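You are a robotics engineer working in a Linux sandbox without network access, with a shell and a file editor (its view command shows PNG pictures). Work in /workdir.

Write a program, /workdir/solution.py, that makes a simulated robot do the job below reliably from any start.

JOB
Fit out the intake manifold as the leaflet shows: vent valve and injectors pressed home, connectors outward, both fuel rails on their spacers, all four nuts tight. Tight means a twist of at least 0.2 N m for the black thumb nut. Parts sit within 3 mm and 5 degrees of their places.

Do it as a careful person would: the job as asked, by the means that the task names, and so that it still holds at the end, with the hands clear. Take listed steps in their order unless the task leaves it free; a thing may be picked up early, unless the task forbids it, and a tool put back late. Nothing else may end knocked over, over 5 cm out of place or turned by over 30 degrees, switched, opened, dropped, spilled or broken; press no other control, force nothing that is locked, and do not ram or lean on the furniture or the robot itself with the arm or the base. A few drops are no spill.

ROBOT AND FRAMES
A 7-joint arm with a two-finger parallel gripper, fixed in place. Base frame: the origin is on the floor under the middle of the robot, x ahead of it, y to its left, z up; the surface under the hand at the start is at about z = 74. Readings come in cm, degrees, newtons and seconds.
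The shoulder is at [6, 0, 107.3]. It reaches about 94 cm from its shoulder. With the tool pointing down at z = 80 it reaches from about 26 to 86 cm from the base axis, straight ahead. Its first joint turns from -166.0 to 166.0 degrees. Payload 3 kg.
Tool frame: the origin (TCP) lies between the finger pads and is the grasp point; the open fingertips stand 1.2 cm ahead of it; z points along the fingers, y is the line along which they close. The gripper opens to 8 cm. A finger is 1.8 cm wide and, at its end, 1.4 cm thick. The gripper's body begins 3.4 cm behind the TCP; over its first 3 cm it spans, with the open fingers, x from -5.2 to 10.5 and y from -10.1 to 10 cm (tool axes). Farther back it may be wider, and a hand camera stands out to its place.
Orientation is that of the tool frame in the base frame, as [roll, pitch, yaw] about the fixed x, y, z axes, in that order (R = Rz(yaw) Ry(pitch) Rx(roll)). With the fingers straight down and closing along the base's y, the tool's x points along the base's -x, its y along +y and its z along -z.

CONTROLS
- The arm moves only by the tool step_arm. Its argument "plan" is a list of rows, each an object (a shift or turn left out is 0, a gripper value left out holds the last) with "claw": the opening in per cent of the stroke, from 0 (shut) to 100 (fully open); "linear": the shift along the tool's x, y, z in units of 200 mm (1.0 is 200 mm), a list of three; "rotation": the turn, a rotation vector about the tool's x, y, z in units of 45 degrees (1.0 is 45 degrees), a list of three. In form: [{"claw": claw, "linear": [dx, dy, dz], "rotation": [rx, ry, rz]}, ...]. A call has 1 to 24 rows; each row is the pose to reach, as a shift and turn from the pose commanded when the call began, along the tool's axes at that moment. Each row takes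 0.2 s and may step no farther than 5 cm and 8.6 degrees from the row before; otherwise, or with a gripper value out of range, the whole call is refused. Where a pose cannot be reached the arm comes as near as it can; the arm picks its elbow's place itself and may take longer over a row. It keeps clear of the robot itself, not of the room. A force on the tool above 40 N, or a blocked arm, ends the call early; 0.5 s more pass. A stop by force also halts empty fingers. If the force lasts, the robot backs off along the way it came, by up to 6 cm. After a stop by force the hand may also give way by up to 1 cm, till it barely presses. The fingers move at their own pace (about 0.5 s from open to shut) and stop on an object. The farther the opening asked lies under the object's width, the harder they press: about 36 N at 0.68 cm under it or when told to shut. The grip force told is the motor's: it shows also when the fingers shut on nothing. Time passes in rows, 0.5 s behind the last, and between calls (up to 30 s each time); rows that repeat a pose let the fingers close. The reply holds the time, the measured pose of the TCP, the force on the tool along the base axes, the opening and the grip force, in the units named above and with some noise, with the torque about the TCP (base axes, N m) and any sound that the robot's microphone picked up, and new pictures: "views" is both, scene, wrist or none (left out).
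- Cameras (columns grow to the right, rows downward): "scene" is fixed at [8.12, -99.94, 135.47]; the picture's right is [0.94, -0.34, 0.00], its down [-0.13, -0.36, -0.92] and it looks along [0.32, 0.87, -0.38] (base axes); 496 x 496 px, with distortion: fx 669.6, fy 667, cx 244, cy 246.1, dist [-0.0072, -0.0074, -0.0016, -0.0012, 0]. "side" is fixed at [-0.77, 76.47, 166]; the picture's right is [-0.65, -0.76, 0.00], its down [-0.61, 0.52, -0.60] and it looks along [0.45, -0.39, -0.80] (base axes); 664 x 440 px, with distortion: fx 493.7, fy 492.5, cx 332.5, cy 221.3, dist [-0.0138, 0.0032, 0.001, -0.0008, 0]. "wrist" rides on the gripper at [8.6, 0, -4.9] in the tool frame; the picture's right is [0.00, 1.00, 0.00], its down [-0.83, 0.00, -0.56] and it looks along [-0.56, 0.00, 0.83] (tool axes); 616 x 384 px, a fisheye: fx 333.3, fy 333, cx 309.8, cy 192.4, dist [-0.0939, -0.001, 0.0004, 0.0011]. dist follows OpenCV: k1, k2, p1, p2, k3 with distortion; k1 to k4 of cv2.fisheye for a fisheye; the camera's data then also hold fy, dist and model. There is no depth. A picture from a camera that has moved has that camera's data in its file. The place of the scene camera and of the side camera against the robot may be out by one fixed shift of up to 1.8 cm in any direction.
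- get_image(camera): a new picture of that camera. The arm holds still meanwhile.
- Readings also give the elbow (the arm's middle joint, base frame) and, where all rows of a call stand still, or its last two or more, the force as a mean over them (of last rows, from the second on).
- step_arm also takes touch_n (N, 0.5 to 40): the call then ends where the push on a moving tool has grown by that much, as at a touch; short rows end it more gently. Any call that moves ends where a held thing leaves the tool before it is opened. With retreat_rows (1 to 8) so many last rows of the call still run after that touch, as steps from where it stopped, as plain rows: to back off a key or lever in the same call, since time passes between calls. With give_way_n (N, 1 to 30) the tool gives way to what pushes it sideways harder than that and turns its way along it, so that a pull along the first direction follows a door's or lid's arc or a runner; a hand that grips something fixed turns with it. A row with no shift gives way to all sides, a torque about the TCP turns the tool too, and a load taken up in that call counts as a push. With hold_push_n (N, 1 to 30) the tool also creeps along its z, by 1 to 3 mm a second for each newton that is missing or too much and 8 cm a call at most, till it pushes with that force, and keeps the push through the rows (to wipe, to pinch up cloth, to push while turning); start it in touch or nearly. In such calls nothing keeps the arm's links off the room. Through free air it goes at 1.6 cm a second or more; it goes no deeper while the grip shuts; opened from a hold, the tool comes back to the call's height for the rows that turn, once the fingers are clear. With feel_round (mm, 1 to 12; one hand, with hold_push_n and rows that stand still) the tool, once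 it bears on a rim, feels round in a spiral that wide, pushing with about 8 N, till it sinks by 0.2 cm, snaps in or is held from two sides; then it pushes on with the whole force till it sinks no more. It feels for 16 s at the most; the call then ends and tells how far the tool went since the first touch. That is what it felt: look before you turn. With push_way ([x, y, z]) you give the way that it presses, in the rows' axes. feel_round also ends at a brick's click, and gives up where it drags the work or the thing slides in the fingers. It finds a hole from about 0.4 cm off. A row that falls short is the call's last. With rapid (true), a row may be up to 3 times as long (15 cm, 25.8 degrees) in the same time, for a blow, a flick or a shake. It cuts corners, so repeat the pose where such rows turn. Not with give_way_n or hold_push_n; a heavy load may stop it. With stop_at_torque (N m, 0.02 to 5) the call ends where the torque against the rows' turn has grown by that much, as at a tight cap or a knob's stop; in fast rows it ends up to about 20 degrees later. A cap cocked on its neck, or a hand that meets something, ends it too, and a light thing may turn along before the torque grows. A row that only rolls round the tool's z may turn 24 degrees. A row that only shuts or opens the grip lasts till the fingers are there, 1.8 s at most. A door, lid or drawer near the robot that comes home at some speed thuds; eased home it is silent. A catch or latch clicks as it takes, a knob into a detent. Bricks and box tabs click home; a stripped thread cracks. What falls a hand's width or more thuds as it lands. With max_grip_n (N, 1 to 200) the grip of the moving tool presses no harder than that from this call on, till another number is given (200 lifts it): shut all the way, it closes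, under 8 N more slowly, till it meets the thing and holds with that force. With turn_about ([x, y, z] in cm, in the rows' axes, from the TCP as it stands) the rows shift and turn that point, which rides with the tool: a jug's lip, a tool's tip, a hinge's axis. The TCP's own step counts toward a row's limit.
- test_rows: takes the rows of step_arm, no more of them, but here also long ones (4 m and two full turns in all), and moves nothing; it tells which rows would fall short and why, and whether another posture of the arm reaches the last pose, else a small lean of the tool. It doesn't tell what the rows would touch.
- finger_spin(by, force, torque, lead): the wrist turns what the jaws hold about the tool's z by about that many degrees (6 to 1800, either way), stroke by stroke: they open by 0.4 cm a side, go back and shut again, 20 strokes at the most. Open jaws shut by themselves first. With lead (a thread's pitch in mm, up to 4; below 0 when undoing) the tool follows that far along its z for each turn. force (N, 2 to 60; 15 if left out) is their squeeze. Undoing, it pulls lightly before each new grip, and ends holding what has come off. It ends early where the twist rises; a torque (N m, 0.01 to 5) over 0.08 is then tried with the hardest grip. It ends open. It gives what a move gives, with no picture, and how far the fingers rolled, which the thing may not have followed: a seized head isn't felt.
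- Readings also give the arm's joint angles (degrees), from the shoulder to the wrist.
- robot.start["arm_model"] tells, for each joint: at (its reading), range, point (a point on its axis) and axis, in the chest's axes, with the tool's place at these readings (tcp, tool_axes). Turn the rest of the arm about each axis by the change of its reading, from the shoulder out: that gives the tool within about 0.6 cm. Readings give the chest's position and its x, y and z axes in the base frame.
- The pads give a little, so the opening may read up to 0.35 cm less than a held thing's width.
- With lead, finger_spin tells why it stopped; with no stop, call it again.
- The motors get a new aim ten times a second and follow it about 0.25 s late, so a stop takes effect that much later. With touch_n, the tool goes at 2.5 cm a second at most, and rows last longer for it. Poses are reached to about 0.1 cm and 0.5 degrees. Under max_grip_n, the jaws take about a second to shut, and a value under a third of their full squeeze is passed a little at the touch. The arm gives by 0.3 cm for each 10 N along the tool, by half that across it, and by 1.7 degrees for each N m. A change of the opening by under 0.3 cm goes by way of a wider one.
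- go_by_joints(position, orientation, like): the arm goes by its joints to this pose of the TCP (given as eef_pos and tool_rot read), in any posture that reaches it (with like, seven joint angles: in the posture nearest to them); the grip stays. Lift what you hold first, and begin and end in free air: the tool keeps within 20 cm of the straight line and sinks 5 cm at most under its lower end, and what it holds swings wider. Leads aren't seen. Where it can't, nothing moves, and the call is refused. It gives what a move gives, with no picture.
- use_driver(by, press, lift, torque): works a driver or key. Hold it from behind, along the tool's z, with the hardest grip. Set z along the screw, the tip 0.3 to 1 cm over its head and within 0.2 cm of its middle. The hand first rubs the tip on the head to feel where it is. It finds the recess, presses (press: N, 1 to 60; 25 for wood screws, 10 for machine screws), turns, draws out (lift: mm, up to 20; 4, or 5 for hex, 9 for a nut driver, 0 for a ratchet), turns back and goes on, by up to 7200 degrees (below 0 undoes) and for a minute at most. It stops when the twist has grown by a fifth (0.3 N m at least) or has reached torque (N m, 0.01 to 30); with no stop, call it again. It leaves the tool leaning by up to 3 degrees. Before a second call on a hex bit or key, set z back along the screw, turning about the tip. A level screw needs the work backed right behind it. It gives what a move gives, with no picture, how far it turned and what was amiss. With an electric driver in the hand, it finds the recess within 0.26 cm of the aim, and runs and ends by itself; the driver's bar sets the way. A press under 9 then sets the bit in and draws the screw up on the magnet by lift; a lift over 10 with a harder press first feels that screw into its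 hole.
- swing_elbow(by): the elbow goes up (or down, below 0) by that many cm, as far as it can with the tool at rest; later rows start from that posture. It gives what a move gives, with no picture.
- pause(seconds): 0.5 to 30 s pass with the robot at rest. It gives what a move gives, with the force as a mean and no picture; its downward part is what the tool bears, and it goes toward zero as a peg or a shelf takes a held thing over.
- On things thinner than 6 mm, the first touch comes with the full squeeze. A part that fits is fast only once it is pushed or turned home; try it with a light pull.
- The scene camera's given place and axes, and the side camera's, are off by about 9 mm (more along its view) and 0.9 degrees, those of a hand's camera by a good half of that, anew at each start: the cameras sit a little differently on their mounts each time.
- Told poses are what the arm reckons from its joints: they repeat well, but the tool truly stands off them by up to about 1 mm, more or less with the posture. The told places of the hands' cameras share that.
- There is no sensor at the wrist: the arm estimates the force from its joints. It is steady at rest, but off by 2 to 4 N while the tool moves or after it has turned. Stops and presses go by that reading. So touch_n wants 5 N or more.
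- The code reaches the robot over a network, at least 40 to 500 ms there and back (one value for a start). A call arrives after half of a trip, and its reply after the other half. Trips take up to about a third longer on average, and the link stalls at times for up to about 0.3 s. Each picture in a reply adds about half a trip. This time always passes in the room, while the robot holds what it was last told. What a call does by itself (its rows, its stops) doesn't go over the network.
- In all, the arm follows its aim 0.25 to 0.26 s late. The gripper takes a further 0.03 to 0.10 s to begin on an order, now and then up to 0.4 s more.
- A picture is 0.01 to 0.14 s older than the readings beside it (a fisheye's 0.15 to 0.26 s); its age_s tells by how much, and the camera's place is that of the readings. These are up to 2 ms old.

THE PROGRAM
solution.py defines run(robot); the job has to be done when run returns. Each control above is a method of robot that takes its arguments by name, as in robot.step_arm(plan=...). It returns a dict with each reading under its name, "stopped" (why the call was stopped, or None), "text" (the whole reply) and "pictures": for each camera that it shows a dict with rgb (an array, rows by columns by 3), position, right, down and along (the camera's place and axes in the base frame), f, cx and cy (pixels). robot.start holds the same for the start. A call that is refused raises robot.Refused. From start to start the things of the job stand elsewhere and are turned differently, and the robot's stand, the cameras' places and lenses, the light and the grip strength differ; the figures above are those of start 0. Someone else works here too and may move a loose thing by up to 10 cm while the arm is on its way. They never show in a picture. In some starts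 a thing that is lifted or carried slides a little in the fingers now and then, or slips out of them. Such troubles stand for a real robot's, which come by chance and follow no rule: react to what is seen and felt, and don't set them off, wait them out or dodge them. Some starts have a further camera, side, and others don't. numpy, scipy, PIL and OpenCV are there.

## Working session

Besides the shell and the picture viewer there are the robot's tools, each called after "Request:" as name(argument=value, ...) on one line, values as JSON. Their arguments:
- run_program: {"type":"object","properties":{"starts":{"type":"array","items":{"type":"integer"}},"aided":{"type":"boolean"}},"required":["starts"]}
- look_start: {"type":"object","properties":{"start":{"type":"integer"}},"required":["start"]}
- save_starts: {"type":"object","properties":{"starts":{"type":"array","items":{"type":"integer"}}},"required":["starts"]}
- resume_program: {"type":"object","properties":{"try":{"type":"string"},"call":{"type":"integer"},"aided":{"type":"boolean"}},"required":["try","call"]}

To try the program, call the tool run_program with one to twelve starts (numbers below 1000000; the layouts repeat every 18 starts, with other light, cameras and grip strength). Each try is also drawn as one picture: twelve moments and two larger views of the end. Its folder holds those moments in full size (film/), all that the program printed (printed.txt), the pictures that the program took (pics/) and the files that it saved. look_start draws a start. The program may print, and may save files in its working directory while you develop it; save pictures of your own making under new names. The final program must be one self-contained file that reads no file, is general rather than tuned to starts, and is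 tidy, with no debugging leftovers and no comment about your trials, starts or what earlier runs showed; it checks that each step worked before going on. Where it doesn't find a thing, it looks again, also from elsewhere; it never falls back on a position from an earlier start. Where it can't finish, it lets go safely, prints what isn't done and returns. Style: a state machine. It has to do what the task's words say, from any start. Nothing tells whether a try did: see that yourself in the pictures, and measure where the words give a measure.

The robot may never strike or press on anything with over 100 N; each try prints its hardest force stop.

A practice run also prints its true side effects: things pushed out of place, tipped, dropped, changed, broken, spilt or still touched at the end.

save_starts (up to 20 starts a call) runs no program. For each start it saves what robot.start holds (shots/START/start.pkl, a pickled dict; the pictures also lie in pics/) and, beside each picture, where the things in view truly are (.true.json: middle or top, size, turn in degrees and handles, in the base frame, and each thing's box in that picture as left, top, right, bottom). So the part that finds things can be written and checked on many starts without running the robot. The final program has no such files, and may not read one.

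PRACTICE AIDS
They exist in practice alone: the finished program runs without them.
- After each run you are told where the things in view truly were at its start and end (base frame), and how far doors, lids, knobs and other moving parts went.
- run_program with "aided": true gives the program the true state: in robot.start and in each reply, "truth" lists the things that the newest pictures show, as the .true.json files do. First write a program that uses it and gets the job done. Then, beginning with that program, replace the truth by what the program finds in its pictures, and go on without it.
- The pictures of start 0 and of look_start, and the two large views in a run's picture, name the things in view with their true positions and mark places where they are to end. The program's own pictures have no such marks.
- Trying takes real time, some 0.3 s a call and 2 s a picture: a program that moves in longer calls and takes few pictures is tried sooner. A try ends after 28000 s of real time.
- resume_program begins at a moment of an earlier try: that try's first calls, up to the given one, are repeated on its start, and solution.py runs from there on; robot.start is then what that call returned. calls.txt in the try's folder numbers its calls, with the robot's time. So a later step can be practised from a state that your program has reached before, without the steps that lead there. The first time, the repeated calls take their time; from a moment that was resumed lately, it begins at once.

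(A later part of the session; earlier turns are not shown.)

View /workdir/v/a.png

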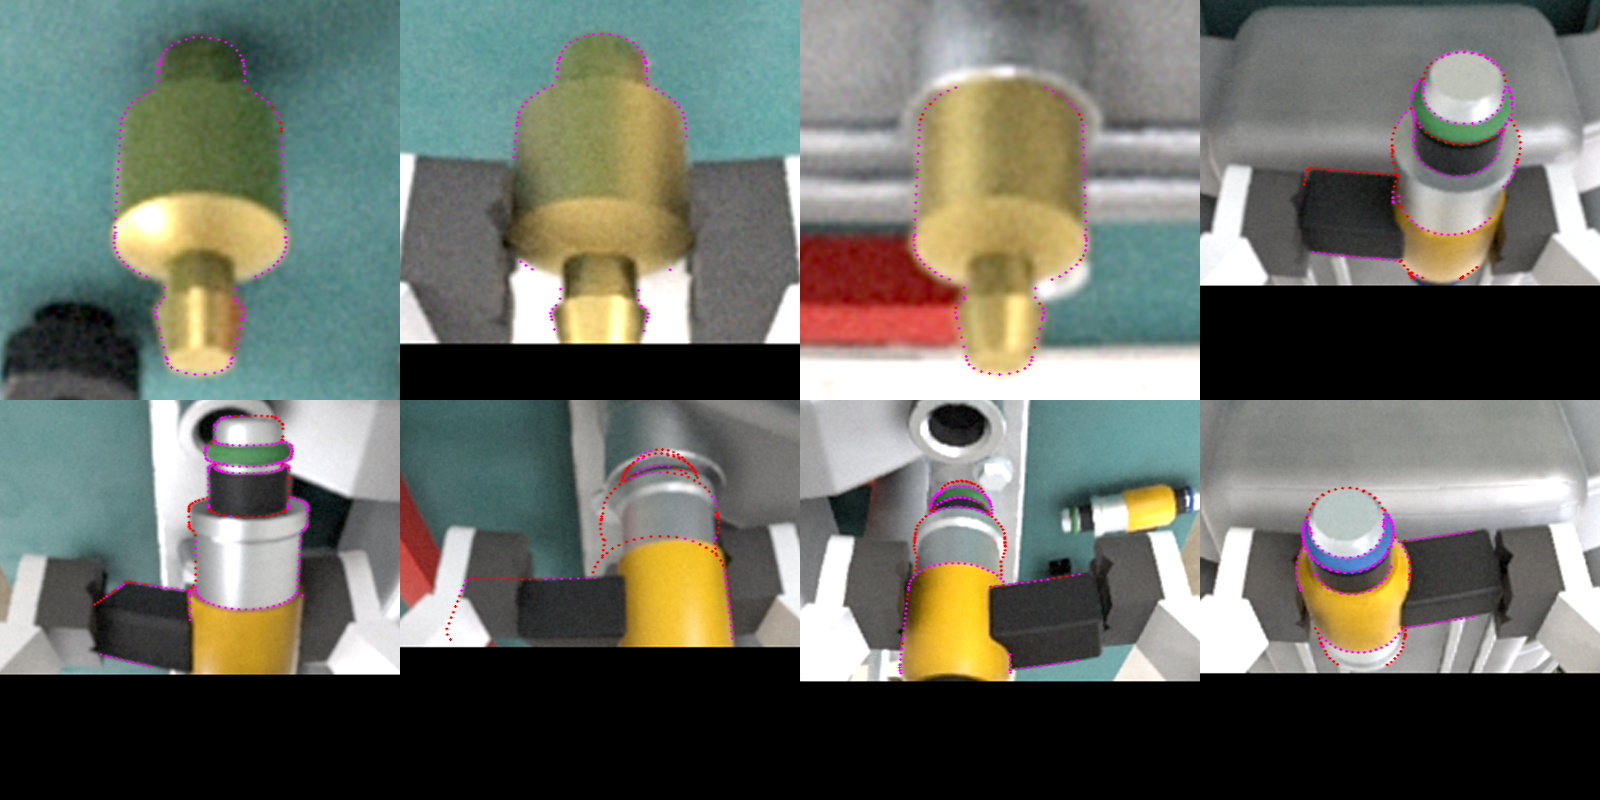

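```bash
cd /workdir && ls -la . src ex && wc -l src/*.py && cat src/a_geom.py src/b_arm.py
```

```text
.:
total 152
drwxr-xr-x 10 agent agent  4096 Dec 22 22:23 .
drwxr-xr-x 22 root  root   4096 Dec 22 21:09 ..
-rw-r--r--  1 agent agent   416 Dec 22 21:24 P0.npy
-rw-r--r--  1 agent agent   344 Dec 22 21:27 P1.npy
-rw-r--r--  1 agent agent   176 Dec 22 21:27 cal0.npy
-rw-r--r--  1 agent agent  1690 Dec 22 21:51 cals.pkl
-rw-r--r--  1 agent agent  1690 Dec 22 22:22 cals2.pkl
-rw-r--r--  1 agent agent  2905 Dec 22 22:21 dv.py
drwxr-xr-x  2 agent agent  4096 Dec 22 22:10 ex
-rw-r--r--  1 agent agent   845 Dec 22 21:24 g1.py
-rw-r--r--  1 agent agent  2283 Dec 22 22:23 g10.py
-rw-r--r--  1 agent agent  1046 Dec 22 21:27 g2.py
-rw-r--r--  1 agent agent   523 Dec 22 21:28 g3.py
-rw-r--r--  1 agent agent   322 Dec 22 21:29 g4.py
-rw-r--r--  1 agent agent  2948 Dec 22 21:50 g5.py
-rw-r--r--  1 agent agent   277 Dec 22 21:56 g6.py
-rw-r--r--  1 agent agent   148 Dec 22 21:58 g7.py
-rw-r--r--  1 agent agent   755 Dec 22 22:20 g8.py
-rw-r--r--  1 agent agent  1311 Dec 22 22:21 g9.py
-rw-r--r--  1 agent agent  3748 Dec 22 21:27 geo.py
-rwxr-xr-x  1 agent agent   102 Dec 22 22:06 lg.sh
-rw-r--r--  1 agent agent   705 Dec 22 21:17 mont.py
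drwxr-xr-x  2 agent agent  4096 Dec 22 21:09 pics
drwxr-xr-x 34 agent agent  4096 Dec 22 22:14 runs
-rw-r--r--  1 agent agent   701 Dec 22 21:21 sh.py
drwxr-xr-x 40 agent agent  4096 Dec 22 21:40 shots
-rw-r--r--  1 agent agent  2066 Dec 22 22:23 shp.py
-rw-r--r--  1 agent agent 16030 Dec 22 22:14 solution.py
drwxr-xr-x  2 agent agent  4096 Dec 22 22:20 src
drwxr-xr-x  3 agent agent  4096 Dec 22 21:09 start0
-rw-r--r--  1 agent agent   410 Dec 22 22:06 sv.py
drwxr-xr-x  2 agent agent  4096 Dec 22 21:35 tmp
-rw-r--r--  1 agent agent   755 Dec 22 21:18 tr.py
drwxr-xr-x  2 agent agent  4096 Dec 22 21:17 v

ex:
total 48
drwxr-xr-x  2 agent agent 4096 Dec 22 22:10 .
drwxr-xr-x 10 agent agent 4096 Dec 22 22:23 ..
-rw-r--r--  1 agent agent 3571 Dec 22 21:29 base.py
-rw-r--r--  1 agent agent 2555 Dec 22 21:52 dev.py
-rw-r--r--  1 agent agent  793 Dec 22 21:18 e1.py
-rw-r--r--  1 agent agent 1840 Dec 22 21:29 e2.py
-rw-r--r--  1 agent agent 1132 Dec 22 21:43 e3.py
-rw-r--r--  1 agent agent 2795 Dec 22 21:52 e4.py
-rw-r--r--  1 agent agent 4607 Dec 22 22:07 e5.py
-rw-r--r--  1 agent agent 1110 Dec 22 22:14 e6.py
-rw-r--r--  1 agent agent 2128 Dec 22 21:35 find.py

src:
total 52
drwxr-xr-x  2 agent agent  4096 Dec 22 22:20 .
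drwxr-xr-x 10 agent agent  4096 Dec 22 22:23 ..
-rw-r--r--  1 agent agent  5821 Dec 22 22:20 a_geom.py
-rw-r--r--  1 agent agent  6859 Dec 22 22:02 b_arm.py
-rw-r--r--  1 agent agent 10524 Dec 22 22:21 c_shapes.py
-rw-r--r--  1 agent agent  4619 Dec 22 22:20 d_world.py
-rw-r--r--  1 agent agent  8152 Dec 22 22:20 e_vision.py
  178 src/a_geom.py
  137 src/b_arm.py
  187 src/c_shapes.py
  103 src/d_world.py
  136 src/e_vision.py
  741 total
"""Fits out the intake manifold: vent valve, injectors, spacers, fuel rails, thumb nuts.

Lengths are in cm and forces in newtons. A state machine (see Job) takes one part at a
time through finding, picking, righting, fitting and checking, by the wrist camera.
"""
import itertools

import cv2
import numpy as np
from scipy.ndimage import maximum_filter
from scipy.optimize import least_squares
from scipy.spatial.transform import Rotation

# --------------------------------------------------------------------------- geometry

EX, EY, UP = np.eye(3)


def norm(v):
    return np.linalg.norm(v, axis=-1)


def unit(v):
    v = np.asarray(v, float)
    return v / (norm(v)[..., None] + 1e-12)


def turn(axis, degrees):
    return Rotation.from_rotvec(unit(axis) * degrees, degrees=True).as_matrix()


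def rotvec(R):
    """Rotation vector, in degrees."""
    return Rotation.from_matrix(R).as_rotvec(degrees=True)


def angle(a, b):
    return np.degrees(np.arccos(np.clip(np.sum(unit(a) * unit(b), -1), -1, 1)))


def swing(a, b):
    """The shortest turn that takes direction a to direction b."""
    axis = np.cross(a, b)
    return turn(axis if norm(axis) > 1e-9 else np.cross(a, [0.6, 0.7, 0.4]), angle(a, b))


def heading(v):
    return np.degrees(np.arctan2(v[..., 1], v[..., 0]))


def wrap(degrees):
    return (degrees + 180) % 360 - 180


def level(v):
    return np.asarray(v, float) * [1, 1, 0]


def ramp(x, zero, one):
    return np.clip((x - zero) / (one - zero), 0, 1)


def circle(n):
    a = np.arange(n) * 2 * np.pi / n
    return np.c_[np.cos(a), np.sin(a), np.zeros(n)]


def hand_down(yaw):
    """Fingers straight down, the camera looking toward the heading yaw."""
    return turn(UP, yaw) @ np.diag([-1.0, 1.0, -1.0])


class Pose:
    """A frame: its origin p and its axes, the columns of R."""

    def __init__(self, p=(0, 0, 0), R=np.eye(3)):
        self.p, self.R = np.array(p, float), np.array(R, float)

    def __matmul__(self, other):
        return Pose(self.p + self.R @ other.p, self.R @ other.R)

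    def __call__(self, points):
        return np.asarray(points, float) @ self.R.T + self.p

    def local(self, points):
        return (np.asarray(points, float) - self.p) @ self.R

    def inverse(self):
        return Pose(-self.p @ self.R, self.R.T)

    def shifted(self, by):
        return Pose(self.p + by, self.R)

    def turned(self, R, about):
        return Pose(about + R @ (self.p - about), R @ self.R)

    def toward(self, other, share):
        step = Rotation.from_rotvec(rotvec(self.R.T @ other.R) * share, degrees=True)
        return Pose(self.p + share * (other.p - self.p), self.R @ step.as_matrix())

    def apart(self, other):
        """Distance and angle to another pose."""
        return norm(other.p - self.p), norm(rotvec(self.R.T @ other.R))

    @property
    def axis(self):
        return self.R[:, 2]


def stack(poses):
    return np.array([o.p for o in poses]), np.array([o.R for o in poses])


# ----------------------------------------------------------------------------- camera

CAMERA = Pose([8.6, 0, -4.8], Rotation.from_matrix(
    [[0, -0.8266, -0.5628], [1, 0, 0], [0, -0.5628, 0.8266]]).as_matrix())


class View:
    """A picture of the wrist camera. mount is the camera's true pose in its told one."""

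    def __init__(self, picture, tool, gap, mount):
        self.rgb = np.ascontiguousarray(picture["rgb"]).astype(np.float32)
        axes = np.c_[picture["right"], picture["down"], picture["along"]]
        self.told = Pose(picture["position"], Rotation.from_matrix(axes).as_matrix())
        self.tool = tool
        self.focal = np.array([picture["f"], picture.get("fy", picture["f"])])
        self.centre = np.array([picture["cx"], picture["cy"]])
        self.dist = np.array(picture["dist"], float)
        self.gap = gap
        self.remount(mount)

    def remount(self, mount):
        self.pose = self.told @ mount

    def stretch(self, theta):
        t, k = theta * theta, self.dist
        return 1 + t * (k[0] + t * (k[1] + t * (k[2] + t * k[3])))

    def project(self, points):
        c = self.pose.local(points)
        r = np.hypot(c[..., 0], c[..., 1]) + 1e-9
        theta = np.minimum(np.arctan2(r, c[..., 2]), 1.6)
        return c[..., :2] * (theta * self.stretch(theta) / r)[..., None] * self.focal + self.centre

    def ray(self, pixels):
        xy = (np.asarray(pixels, float) - self.centre) / self.focal
        theta = r = norm(xy) + 1e-9
        for _ in range(12):
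            theta = r / self.stretch(theta)
        rays = np.concatenate([xy * (np.sin(theta) / r)[..., None], np.cos(theta)[..., None]], -1)
        return rays @ self.pose.R.T

    def at_height(self, pixels, z):
        rays = self.ray(pixels)
        return self.pose.p + rays * ((z - self.pose.p[2]) / np.minimum(rays[..., 2], -1e-3))[..., None]

    def holds(self, pixels):
        """Which pixels lie inside the picture and the lens's circle."""
        size = np.array(self.rgb.shape[1::-1])
        return np.all((pixels > 4) & (pixels < size - 5), -1) & (norm(pixels - self.centre) < 0.5 * size[0])

    def sample(self, pixels):
        """Colours at these pixels (an array of any shape); black outside the picture."""
        pixels = np.asarray(pixels, np.float32)
        flat = pixels.reshape(-1, 2)
        grid = np.resize(flat, (len(flat) // 256 + 1, 256, 2))
        got = cv2.remap(self.rgb, grid, None, cv2.INTER_LINEAR)
        return got.reshape(-1, 3)[:len(flat)].reshape(pixels.shape[:-1] + (3,))


def viewpoint(target, distance, yaw, lean):
    """Tool pose whose camera faces target, leaning from the vertical toward the heading yaw."""
    R = turn(UP, yaw) @ turn(EY, -lean) @ np.array([[0.0, 1, 0], [1, 0, 0], [0, 0, -1]])
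    return Pose(target - distance * R[:, 2], R) @ CAMERA.inverse()


# -------------------------------------------------------------------------------- arm

class Setback(Exception):
    """A step did not work out."""


class Kinematics:
    """The arm's chain, for many postures at a time. Angles are in degrees."""

    def __init__(self, start):
        model = start["arm_model"]
        chest = Pose(start["chest position"], np.array(start["chest axes"]).T)
        self.zero = np.array(model["at"])
        self.low, self.high = np.array(model["range"], float).T
        self.low[3] = 29.0  # the elbow is at full stretch here
        self.points = chest(model["point"])
        self.axes = unit(np.array(model["axis"]) @ chest.R.T)
        self.tool = chest @ Pose(model["tcp"], Rotation.from_matrix(np.array(model["tool_axes"]).T).as_matrix())
        self.shoulder = self.points[0]
        self.cross = np.cross(np.eye(3), self.axes[:, None])

    def forward(self, q):
        """Tool positions and axes, and each joint's point and axis."""
        a = np.radians(np.atleast_2d(q) - self.zero)[:, :, None, None]
        steps = np.eye(3) + np.sin(a) * self.cross + (1 - np.cos(a)) * (self.cross @ self.cross)
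        R, t, points, axes = np.tile(np.eye(3), (len(a), 1, 1)), 0, [], []
        for j in range(7):
            points.append(R @ self.points[j] + t)
            axes.append(R @ self.axes[j])
            R = R @ steps[:, j]
            t = points[j] - R @ self.points[j]
        return R @ self.tool.p + t, R @ self.tool.R, np.stack(points, 1), np.stack(axes, 1)

    def inverse(self, poses, seeds=None):
        """Postures for these poses, and how strained each is (infinite where out of reach)."""
        p, R = np.array([o.p for o in poses]), np.array([o.R for o in poses])
        if seeds is None:
            q = np.tile([0.0, 20, 0, 115, 0, 45, 0], (len(p), 1))
            q[:, 0] = heading(p - 20 * R[:, :, 2] - self.shoulder)
            rest = np.swapaxes(self.forward(q)[1], 1, 2) @ R
            roll = np.degrees(np.arctan2(rest[:, 1, 0] - rest[:, 0, 1], rest[:, 0, 0] + rest[:, 1, 1]))
            middle = (self.low[6] + self.high[6]) / 2
            q[:, 6] = middle + wrap(roll - middle)
        else:
            q = np.array(np.broadcast_to(seeds, (len(p), 7)), float)
        ease = np.array([1, 1, 0.3, 1, 1, 1, 1.0])
        for _ in range(30):
            at, now, points, axes = self.forward(q)
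            miss = np.c_[(p - at) / 30, Rotation.from_matrix(R @ np.swapaxes(now, 1, 2)).as_rotvec()]
            if np.abs(miss).max() < 2e-4:
                break
            J = np.concatenate([np.cross(axes, at[:, None] - points) / 30, axes], 2)
            A = np.swapaxes(J, 1, 2) @ (J * ease[:, None]) + 2e-4 * np.eye(6)
            step = np.degrees(ease * (J @ np.linalg.solve(A, miss[..., None]))[..., 0])
            q += step * np.minimum(1, 20 / (np.abs(step).max(1, keepdims=True) + 1e-9))
            q[:, 3] = np.maximum(q[:, 3], self.low[3])
        room = np.minimum(q - self.low, self.high - q)
        strain = np.sum(np.maximum(0, 1 - room / 30) ** 2, 1)
        return q, np.where((np.abs(miss).max(1) < 2e-3) & (room.min(1) > 6), strain, np.inf)


class Arm:
    """Sends the tool along poses given in the base frame, and keeps the latest readings."""

    def __init__(self, robot):
        self.robot = robot
        self.chain = Kinematics(robot.start)
        self.mount = Pose()
        self.read(robot.start)
        self.aim = self.pose

    def read(self, reply):
        self.pose = Pose(reply["eef_pos"], Rotation.from_euler("xyz", reply["tool_rot"], degrees=True).as_matrix())
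        self.joints = np.array(reply["joint angles"], float)
        self.force = np.array(reply.get("mean force", reply["wrist_force"]), float)
        self.torque = np.array(reply["torque"], float)
        self.gap = reply["finger_gap"]
        self.squeeze = reply["grip_force"]
        self.stopped = reply["stopped"]
        self.text = reply["text"]
        picture = reply.get("pictures", {}).get("wrist")
        self.view = View(picture, self.pose, self.gap, self.mount) if picture else None

    def call(self, control, **arguments):
        """Any control that leaves the tool at a pose of its own choosing."""
        self.read(getattr(self.robot, control)(**arguments))
        self.aim = self.pose

    def picture(self):
        if self.view is None:
            picture = self.robot.get_image(camera="wrist")["pictures"]["wrist"]
            self.view = View(picture, self.pose, self.gap, self.mount)
        return self.view

    def send(self, rows, opening=None, look=False, **options):
        """One row for each pose. Tells whether all rows ran."""
        while rows:
            count = len(rows) if len(rows) <= 24 else min(24, len(rows) - 3)
            batch, rows, start = rows[:count], rows[count:], self.aim
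            plan = [{"linear": (start.local(o.p) / 20).round(6).tolist(),
                     "rotation": (rotvec(start.R.T @ o.R) / 45).round(6).tolist()} for o in batch]
            if opening is not None:
                plan[0]["claw"] = float(np.clip(opening / 8 * 100, 0, 100))
            self.read(self.robot.step_arm(plan=plan, views="wrist" if look and not rows else "none", **options))
            free = not rows and norm(self.force) < 4 and batch[-1].apart(self.pose)[0] > 0.25
            self.aim = self.pose if free or self.stopped or "hold_push_n" in options else batch[-1]
            if self.stopped:
                return False
        return True

    def move(self, *poses, step=4.5, rest=0, **options):
        """Straight from pose to pose, by step cm a row at the most, then so many rows at rest."""
        rows, last = [], self.aim
        for pose in poses:
            distance, degrees = last.apart(pose)
            count = int(np.ceil(max(distance / step, degrees / 8.3, 1e-6)))
            rows += [last.toward(pose, (k + 1) / count) for k in range(count)]
            last = pose
        return self.send(rows + [last] * rest, **options)

    def glide(self, path, rest=0, **options):
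        """Along a finely divided path, easing in and out."""
        path = [self.aim] + path
        cost = [max(d / 4.7, a / 8.2) for d, a in (a.apart(b) for a, b in zip(path, path[1:]))]
        done = np.r_[0, np.cumsum(np.array(cost) + 1e-9)]
        pace = np.r_[0.55, np.ones(max(0, int(np.ceil(done[-1] - 1.35)))), 0.6, 0.2]
        marks = np.interp(np.cumsum(pace) / pace.sum() * done[-1], done, np.arange(len(path)))
        rows = [path[int(m)].toward(path[min(int(m) + 1, len(path) - 1)], m % 1) for m in marks[:-1]]
        return self.send(rows + [path[-1]] * (1 + rest), **options)

    def grip(self, force=200, **options):
        self.send([self.aim], opening=0, max_grip_n=force, **options)

    def open(self, opening, **options):
        self.send([self.aim], opening=opening, **options)
```

```bash
cd /workdir && cat src/c_shapes.py src/d_world.py
```

```text
# ----------------------------------------------------------------------------- shapes

YELLOW, BRASS, RED, BLUE, GREEN, BLACK, METAL, BRIGHT, WOOD, PAPER, MAT, OTHER = range(12)


def evidence(rgb):
    """How much balanced colours look like each of the materials above, from 0 to 1."""
    r, g, b = np.moveaxis(rgb, -1, 0)
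    top, least = np.maximum(np.maximum(r, g), b) + 10, np.minimum(np.minimum(r, g), b)
    warm, teal, gold = (r - b) / top, (g - r) / top, (g - b) / top
    tint = np.maximum(abs(warm), abs(teal))
    return np.stack([
        ramp(gold, 0.22, 0.42) * ramp(teal, 0.12, 0),
        ramp(gold, 0.14, 0.26) * ramp(warm, -0.02, 0.1) * ramp(teal, -0.45, -0.3),
        ramp(teal, -0.3, -0.55) * ramp(gold, 0.3, 0.15),
        ramp(gold, -0.1, -0.28) * ramp(warm, -0.25, -0.45),
        ramp(gold, 0.1, 0.22) * ramp(teal, 0.1, 0.25),
        ramp(top, 105, 70) * ramp(tint, 0.2, 0.08),
        ramp(top, 60, 130) * ramp(tint, 0.28, 0.12),
        ramp(least, 40, 280),
        ramp(least, 80, 120) * ramp(warm, 0.04, 0.1) * ramp(gold, 0.3, 0.2),
        ramp(least, 80, 130) * ramp(tint, 0.22, 0.12),
        ramp(teal, 0.06, 0.13) * ramp(abs(gold), 0.2, 0.12),
        0 * top], -1)


class Shape:
    """A thing's outside, made of turned outlines and blocks.

    turned: (x, y, [(radius, z, material up to here), ...]), from the foot round to the top
    blocks: (middle, half sizes, material)
    rods:   (middle, half length, radius), the bulk of the turned parts for keeping clear
    """

    def __init__(self, name, turned=(), blocks=(), rods=(), key=OTHER, rests=(), grain=0.25):
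        self.name, self.key, self.grain = name, key, grain
        self.round = not blocks
        self.bands = np.array([(x, y, *a[:2], b[0], b[1] + 1e-3 * (a[1] == b[1]), b[2])
                               for x, y, line in turned for a, b in zip(line, line[1:])]).reshape(-1, 7)
        self.blocks = np.array([(*middle, *half, material) for middle, half, material in blocks]).reshape(-1, 7)
        self.solids = np.array([(*middle, *half, 0) for middle, half, _ in blocks]
                               + [(*middle, 0, 0, half, radius) for middle, half, radius in rods])
        self.rims, self.skin = [], []
        for band in self.bands:
            self.cover_band(*band)
        for block in self.blocks:
            self.cover_block(block[:3], block[3:6], block[6])
        self.rims, self.skin = np.unique(np.round(self.rims, 2), axis=0), np.array(self.skin)
        self.points = self.rims[:, :3]
        self.middle = (self.points.min(0) + self.points.max(0)) / 2
        self.height = self.points[:, 2].max()
        marked = self.skin[self.skin[:, 6] == key, :3]
        self.mark = marked.mean(0) if len(marked) else self.middle
        self.rests = [np.eye(3), *rests]

    def cover_band(self, x, y, r0, z0, r1, z1, material):
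        for r, z in ((r0, z0), (r1, z1)):
            self.rims += [(x + r * c, y + r * s, z, -s, c, 0) for c, s, _ in circle(4 * int(1.6 * r / self.grain + 1)) if r]
        length = np.hypot(r1 - r0, z1 - z0)
        count = int(length * (r0 + r1) * np.pi / (2 * self.grain) ** 2) + 1
        for k in range(count):
            t, c, s = (k + 0.5) / count, np.cos(2.4 * len(self.skin)), np.sin(2.4 * len(self.skin))
            r, out = r0 + t * (r1 - r0), (z1 - z0) / length
            self.skin.append((x + r * c, y + r * s, z0 + t * (z1 - z0), out * c, out * s, (r0 - r1) / length, material))

    def cover_block(self, middle, half, material):
        def steps(size, pitch):
            count = int(2 * size / pitch) + 1
            return ((np.arange(count) + 0.5) / count * 2 - 1) * size

        for k in range(3):
            (a, b, c), (ha, hb, hc) = np.roll(np.eye(3), k, 0), np.roll(half, k)
            for side in (-1, 1):
                self.rims += [(*(middle + t * a + side * hb * b + other * hc * c), *a)
                              for other in (-1, 1) for t in steps(ha, min(self.grain, ha / 2))]
                self.skin += [(*(middle + side * ha * a + s * b + t * c), *(side * a), material)
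                              for s in steps(hb, 2.2 * self.grain) for t in steps(hc, 2.2 * self.grain)]

    def outline(self, eye):
        """Points, with directions, on all rims and on the flanks of turned parts as seen from eye."""
        found = [self.rims]
        for x, y, r0, z0, r1, z1, _ in self.bands:
            away = eye[:2] - (x, y)
            share = (r0 + (r1 - r0) * (eye[2] - z0) / (z1 - z0)) / (norm(away) + 1e-9)
            count = int(abs(z1 - z0) / self.grain + 0.7)
            if abs(share) < 1 and count:
                t = (np.arange(count)[:, None] + 0.5) / count
                for a in np.arctan2(away[1], away[0]) + np.arccos(share) * np.array([-1, 1]):
                    foot, top = (np.array([x + r * np.cos(a), y + r * np.sin(a), z]) for r, z in ((r0, z0), (r1, z1)))
                    found.append(np.c_[foot + t * (top - foot), np.tile(unit(top - foot), (count, 1))])
        found = np.concatenate(found)
        return found[:, :3], found[:, 3:]

    def cast(self, eye, rays):
        """How far each ray goes until it meets the shape, and which material it meets."""
        x, y, r0, z0, r1, z1, material = self.bands.T
        dx, dy, dz = rays.T[:, :, None]
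        slope = (r1 - r0) / (z1 - z0)
        radius, x, y = r0 + slope * (eye[2] - z0), eye[0] - x, eye[1] - y
        a, b = dx ** 2 + dy ** 2 - (slope * dz) ** 2 + 1e-12, x * dx + y * dy - radius * slope * dz
        square = b * b - a * (x * x + y * y - radius ** 2)
        depths = [np.full((len(rays), 1), 1e5)]
        for sign in (-1, 1):
            t = (sign * np.sqrt(np.maximum(square, 0)) - b) / a
            z = eye[2] + t * dz
            depths.append(np.where((square > 0) & (t > 0) & ((z - z0) * (z - z1) <= 0), t, np.inf))
        depths.append(enter_boxes(eye - self.blocks[:, :3], rays[:, None], self.blocks[:, 3:6]))
        depths = np.concatenate(depths, 1)
        return depths.min(1), np.r_[OTHER, material, material, self.blocks[:, 6]].astype(int)[depths.argmin(1)]


def enter_boxes(eye, rays, half):
    """How far rays go until they enter boxes; all is given in the boxes' own frames."""
    inverse = 1 / (rays + 1e-12)
    middle, spread = -eye * inverse, half * abs(inverse)
    near, far = (middle - spread).max(-1), (middle + spread).min(-1)
    return np.where((near < far) & (near > 0), near, np.inf)


def slab(name, x, y, z, **more):
    return Shape(name, blocks=[((0, 0, z / 2), (x / 2, y / 2, z / 2), WOOD)], key=WOOD, grain=0.7, **more)


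# The manifold's frame: on the bench under its middle, x from the throttle to the blind end.
PITCH, PORT_ROW, STUD_ROW = 11.18, 10.2, 7.8
PORTS = np.array([[k * PITCH, side * PORT_ROW, 6.3] for side in (-1, 1) for k in (-1.5, -0.5, 0.5, 1.5)])
POSTS = np.array([[k * PITCH, side * STUD_ROW, 9.0] for side in (-1, 1) for k in (-1, 1)])
VENT = np.array([6.0, 0.0, 10.3])
STUD_TOP = 14.3
LEDGE = np.array([20.0, 0.0, 9.0])  # the upper edge of the plenum's blind end

LYING, UPENDED = turn(EY, 90), turn(EY, 180)

MANIFOLD = Shape(
    "manifold",
    turned=[(x, y, [(1.2, z - 1.2), (1.2, z, OTHER), (bore + 0.22, z, BRIGHT), (bore, z - 0.25, BRIGHT),
                    (bore, z - 1.2, BLACK), (0, z - 1.19, BLACK)])
            for (x, y, z), bore in zip([VENT, *PORTS], [0.6] + 8 * [0.69])]
    + [(x, y, [(0.95, 1.8), (0.95, z, OTHER), (0.3, z, OTHER), (0.3, z + 0.7, OTHER), (0.3, STUD_TOP - 0.08, BRIGHT),
               (0.22, STUD_TOP, BRIGHT), (0, STUD_TOP, BRIGHT)]) for x, y, z in POSTS],
    rods=[((x, y, z - 1.2), 1.2, 1.2) for x, y, z in [*PORTS, VENT]]
    + [((x, y, z / 2), z / 2, 0.95) for x, y, z in POSTS] + [((x, y, STUD_TOP - 3), 3, 0.3) for x, y, _ in POSTS])
CASTING = Shape(
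    "casting",
    blocks=[((0, 0, 5.5), (20, 5, 3.5), METAL), ((-21.5, 0, 5.5), (1.5, 2.8, 2.8), METAL)]
    + [((0, side * 9.85, 0.9), (21.2, 2.55, 0.9), METAL) for side in (-1, 1)]
    + [((x, np.sign(y) * at, top / 2 + 0.9), (2.2, half, top / 2 - 0.9), METAL)
       for x, y, _ in PORTS for at, half, top in ((6, 1.1, 7.2), (8, 0.9, 6), (10.4, 1.6, 4))], grain=9)
INJECTOR = Shape(
    "injector",
    turned=[(0, 0, [(0, 0), (0.44, 0, METAL), (0.54, 0.12, METAL), (0.54, 0.36, METAL), (0.66, 0.52, GREEN),
                    (0.56, 0.7, GREEN), (0.6, 1.25, BLACK), (0.95, 1.25, METAL), (0.95, 1.55, METAL),
                    (0.85, 1.55, METAL), (0.85, 2.8, METAL), (0.95, 2.8, YELLOW), (0.95, 4.9, YELLOW),
                    (0.66, 5.2, YELLOW), (0.6, 5.88, BLACK), (0.68, 6.08, BLUE), (0.54, 6.25, BLUE),
                    (0.54, 6.5, METAL), (0.44, 6.6, METAL), (0, 6.6, METAL)])],
    blocks=[((0, 1.7, 3.9), (0.75, 0.95, 0.6), BLACK)],
    rods=[((0, 0, 3.3), 3.3, 0.65), ((0, 0, 3.2), 1.95, 0.95)], key=YELLOW,
    rests=[LYING @ turn(UP, roll) for roll in (-10, 90, 190)] + [turn(EX, -58)])
VALVE = Shape(
    "vent valve",
    turned=[(0, 0, [(0, 0), (0.45, 0, BRASS), (0.6, 0.2, BRASS), (0.6, 1.2, BRASS), (1.0, 1.2, BRASS),
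                    (1.0, 3.0, BRASS), (0.35, 3.3, BRASS), (0.35, 3.8, BRASS), (0.42, 3.8, BRASS),
                    (0.32, 4.6, BRASS), (0, 4.6, BRASS)])],
    rods=[((0, 0, 2.3), 2.3, 0.45), ((0, 0, 2.15), 0.95, 1.0)], key=BRASS, rests=[LYING])
SPACER = Shape(
    "spacer",
    turned=[(0, 0, [(0, 0), (0.74, 0, BLUE), (0.8, 0.06, BLUE), (0.8, 2.94, BLUE), (0.74, 3, BLUE), (0, 3, BLUE)])],
    rods=[((0, 0, 1.5), 1.5, 0.8)], key=BLUE, rests=[LYING], grain=0.18)
NUT = Shape(
    "nut",
    turned=[(0, 0, [(0, 0), (0.8, 0, BLACK), (0.8, 0.6, BLACK), (1.28, 0.65, BLACK), (1.28, 1.6, BLACK),
                    (1.18, 1.7, BLACK), (0, 1.7, BLACK)])],
    rods=[((0, 0, 0.85), 0.85, 1.3)], key=BLACK, rests=[LYING, UPENDED], grain=0.2)
EARS = np.array([[k * PITCH, STUD_ROW - PORT_ROW, 1.2] for k in (-1, 1)])
RAIL = Shape(
    "fuel rail",
    turned=[(x, y, [(0.38, z), (1.0, z, RED), (1.0, z + 0.8, RED), (0.38, z + 0.8, RED), (0.38, z, RED)])
            for x, y, z in EARS],
    blocks=[((0, 0, 1.2), (20.1, 1.1, 1.2), RED)] + [((x, y + 0.85, z + 0.4), (1, 0.45, 0.4), RED) for x, y, z in EARS]
    + [((side * 20.6, 0, 1.2), (0.5, 0.6, 0.6), BLACK) for side in (-1, 1)],
    rods=[((x, y, z + 0.4), 0.4, 1.0) for x, y, z in EARS], key=RED, grain=0.4)
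RACK = slab("injector rack", 11.1, 21.6, 2.0)
BOARD = slab("peg board", 11.1, 21.6, 0.8)
BLOCK = slab("valve block", 4.6, 4.6, 1.8)
PEG = Shape("peg", turned=[(0, 0, [(0.25, 0), (0.25, 1.2, WOOD)])], rods=[((0, 0, 0.6), 0.6, 0.25)])


# ------------------------------------------------------------------------------ world

class Thing:
    def __init__(self, shape, pose):
        self.shape, self.pose = shape, pose
        self.seat = None    # where it is fitted
        self.failed = []    # grasps that did not work

    @property
    def middle(self):
        return self.pose(self.shape.middle)


def hand_boxes(gap):
    """The hand's bulk in the tool frame, as rows of middle and half sizes. The fingers come first."""
    spans = [((-x, x), side * (gap / 2 + np.array(y)), z) for x, y, z in
             ((0.9, (0, 1.4), (-0.8, 1.2)), (0.95, (0.1, 1.85), (-1.6, -0.8)), (1.05, (0.3, 2.55), (-3.4, -1.6)))
             for side in (-1, 1)]
    spans += [((-2, 2), (-10.1, 10.1), (-9, -3.4)), ((-5.3, -2), (-1.7, 1.7), (-9, -4.5)),
              ((-4.3, 4.3), (-10, 10), (-12, -6.7)), ((6.3, 10.6), (-2, 2), (-9, -3.4)),
              ((2, 6.5), (-2, 2), (-10, -7.4)), ((-9, 5), (-5.5, 5.5), (-24, -10))]
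    spans = np.array(spans)
    return np.c_[spans.mean(2), np.ptp(spans, axis=2) / 2]


def solids_of(things):
    """Middles, axes, half sizes and radii of all the boxes and rods of these things."""
    middles = np.concatenate([t.pose(t.shape.solids[:, :3]) for t in things])
    axes = np.concatenate([[t.pose.R] * len(t.shape.solids) for t in things])
    sizes = np.concatenate([t.shape.solids[:, 3:] for t in things])
    return middles, axes, sizes[:, :3], sizes[:, 3]


def clearance(poses, boxes, things, enough=2.0):
    """For each pose the gap between boxes that ride on it and the things; negative where they overlap."""
    p, R = stack(poses)
    middles, axes, half, radius = solids_of(things)
    bounds = half + radius[:, None] * [1, 1, 0]
    least = np.full(len(p), enough)
    for box in boxes:
        between = (p + R @ box[:3])[:, None] - middles
        rough = norm(np.maximum(abs(np.einsum("psi,sij->psj", between, axes)) - bounds, 0)) - norm(box[3:6])
        i, k = np.nonzero(rough < least[:, None])
        own = np.swapaxes(R[i], 1, 2) @ axes[k]
        offset = np.einsum("ni,nij->nj", between[i, k], axes[k])
        crossed = np.cross(own[:, :, None], np.eye(3)).reshape(-1, 9, 3)
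        lines = unit(np.concatenate([own, np.broadcast_to(np.eye(3), own.shape), crossed + 1e-6], 1))
        gaps = (abs(lines @ offset[..., None]) - abs(lines) @ half[k][..., None])[..., 0]
        gaps -= radius[k, None] * norm(lines[..., :2]) + abs(lines @ np.swapaxes(own, 1, 2)) @ box[3:6]
        np.minimum.at(least, i, gaps.max(1, initial=-99))
    return least


def lowest(poses, boxes):
    p, R = stack(poses)
    return p[:, 2] + (R[:, 2] @ boxes[:, :3].T - abs(R[:, 2]) @ boxes[:, 3:6].T).min(1)


class World:
    """What is known to be on the bench."""

    def __init__(self, frame):
        self.manifold, self.casting = Thing(MANIFOLD, frame), Thing(CASTING, frame)
        self.things = [self.manifold, self.casting]

    @property
    def frame(self):
        return self.manifold.pose

    @property
    def bench(self):
        return self.frame.p[2]

    def others(self, *skipped):
        return [t for t in self.things if t not in skipped]

    def loose(self, shape):
        return [t for t in self.things if t.shape is shape and t.seat is None]

    def floor(self, point):
        """Height of what a thing at this point would lie on."""
        middles, axes, half, _ = solids_of([t for t in self.things if t.shape in (CASTING, RACK, BOARD, BLOCK)])
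        drop = enter_boxes(np.einsum("si,sij->sj", point - middles, axes), -axes[:, 2], half).min()
        return max(self.bench, point[2] - drop)

    def shows(self, view, points, skipped=()):
        """Which points lie in the picture with neither a finger nor a known thing in front."""
        seen = view.holds(view.project(points))
        if not seen.any():
            return seen
        eye = view.pose.p
        rays = points[seen] - eye
        fingers = hand_boxes(view.gap)[:6]
        free = enter_boxes(view.tool.local(eye) - fingers[:, :3], (rays @ view.tool.R)[:, None], fingers[:, 3:] + 0.1).min(1) > 1
        middles, axes, half, radius = solids_of(self.others(*skipped))
        half = half + radius[:, None] * [0.9, 0.9, 0]
        cone = angle(rays, rays.mean(0)).max() + np.degrees(np.arcsin(np.minimum(1, norm(half) / norm(middles - eye))))
        for k in np.nonzero((angle(middles - eye, rays.mean(0)) < cone) | (norm(half) > norm(middles - eye)))[0]:
            free &= enter_boxes((eye - middles[k]) @ axes[k], rays @ axes[k], half[k]) > 1 - 0.3 / norm(rays)
        seen[seen] = free
        return seen
```

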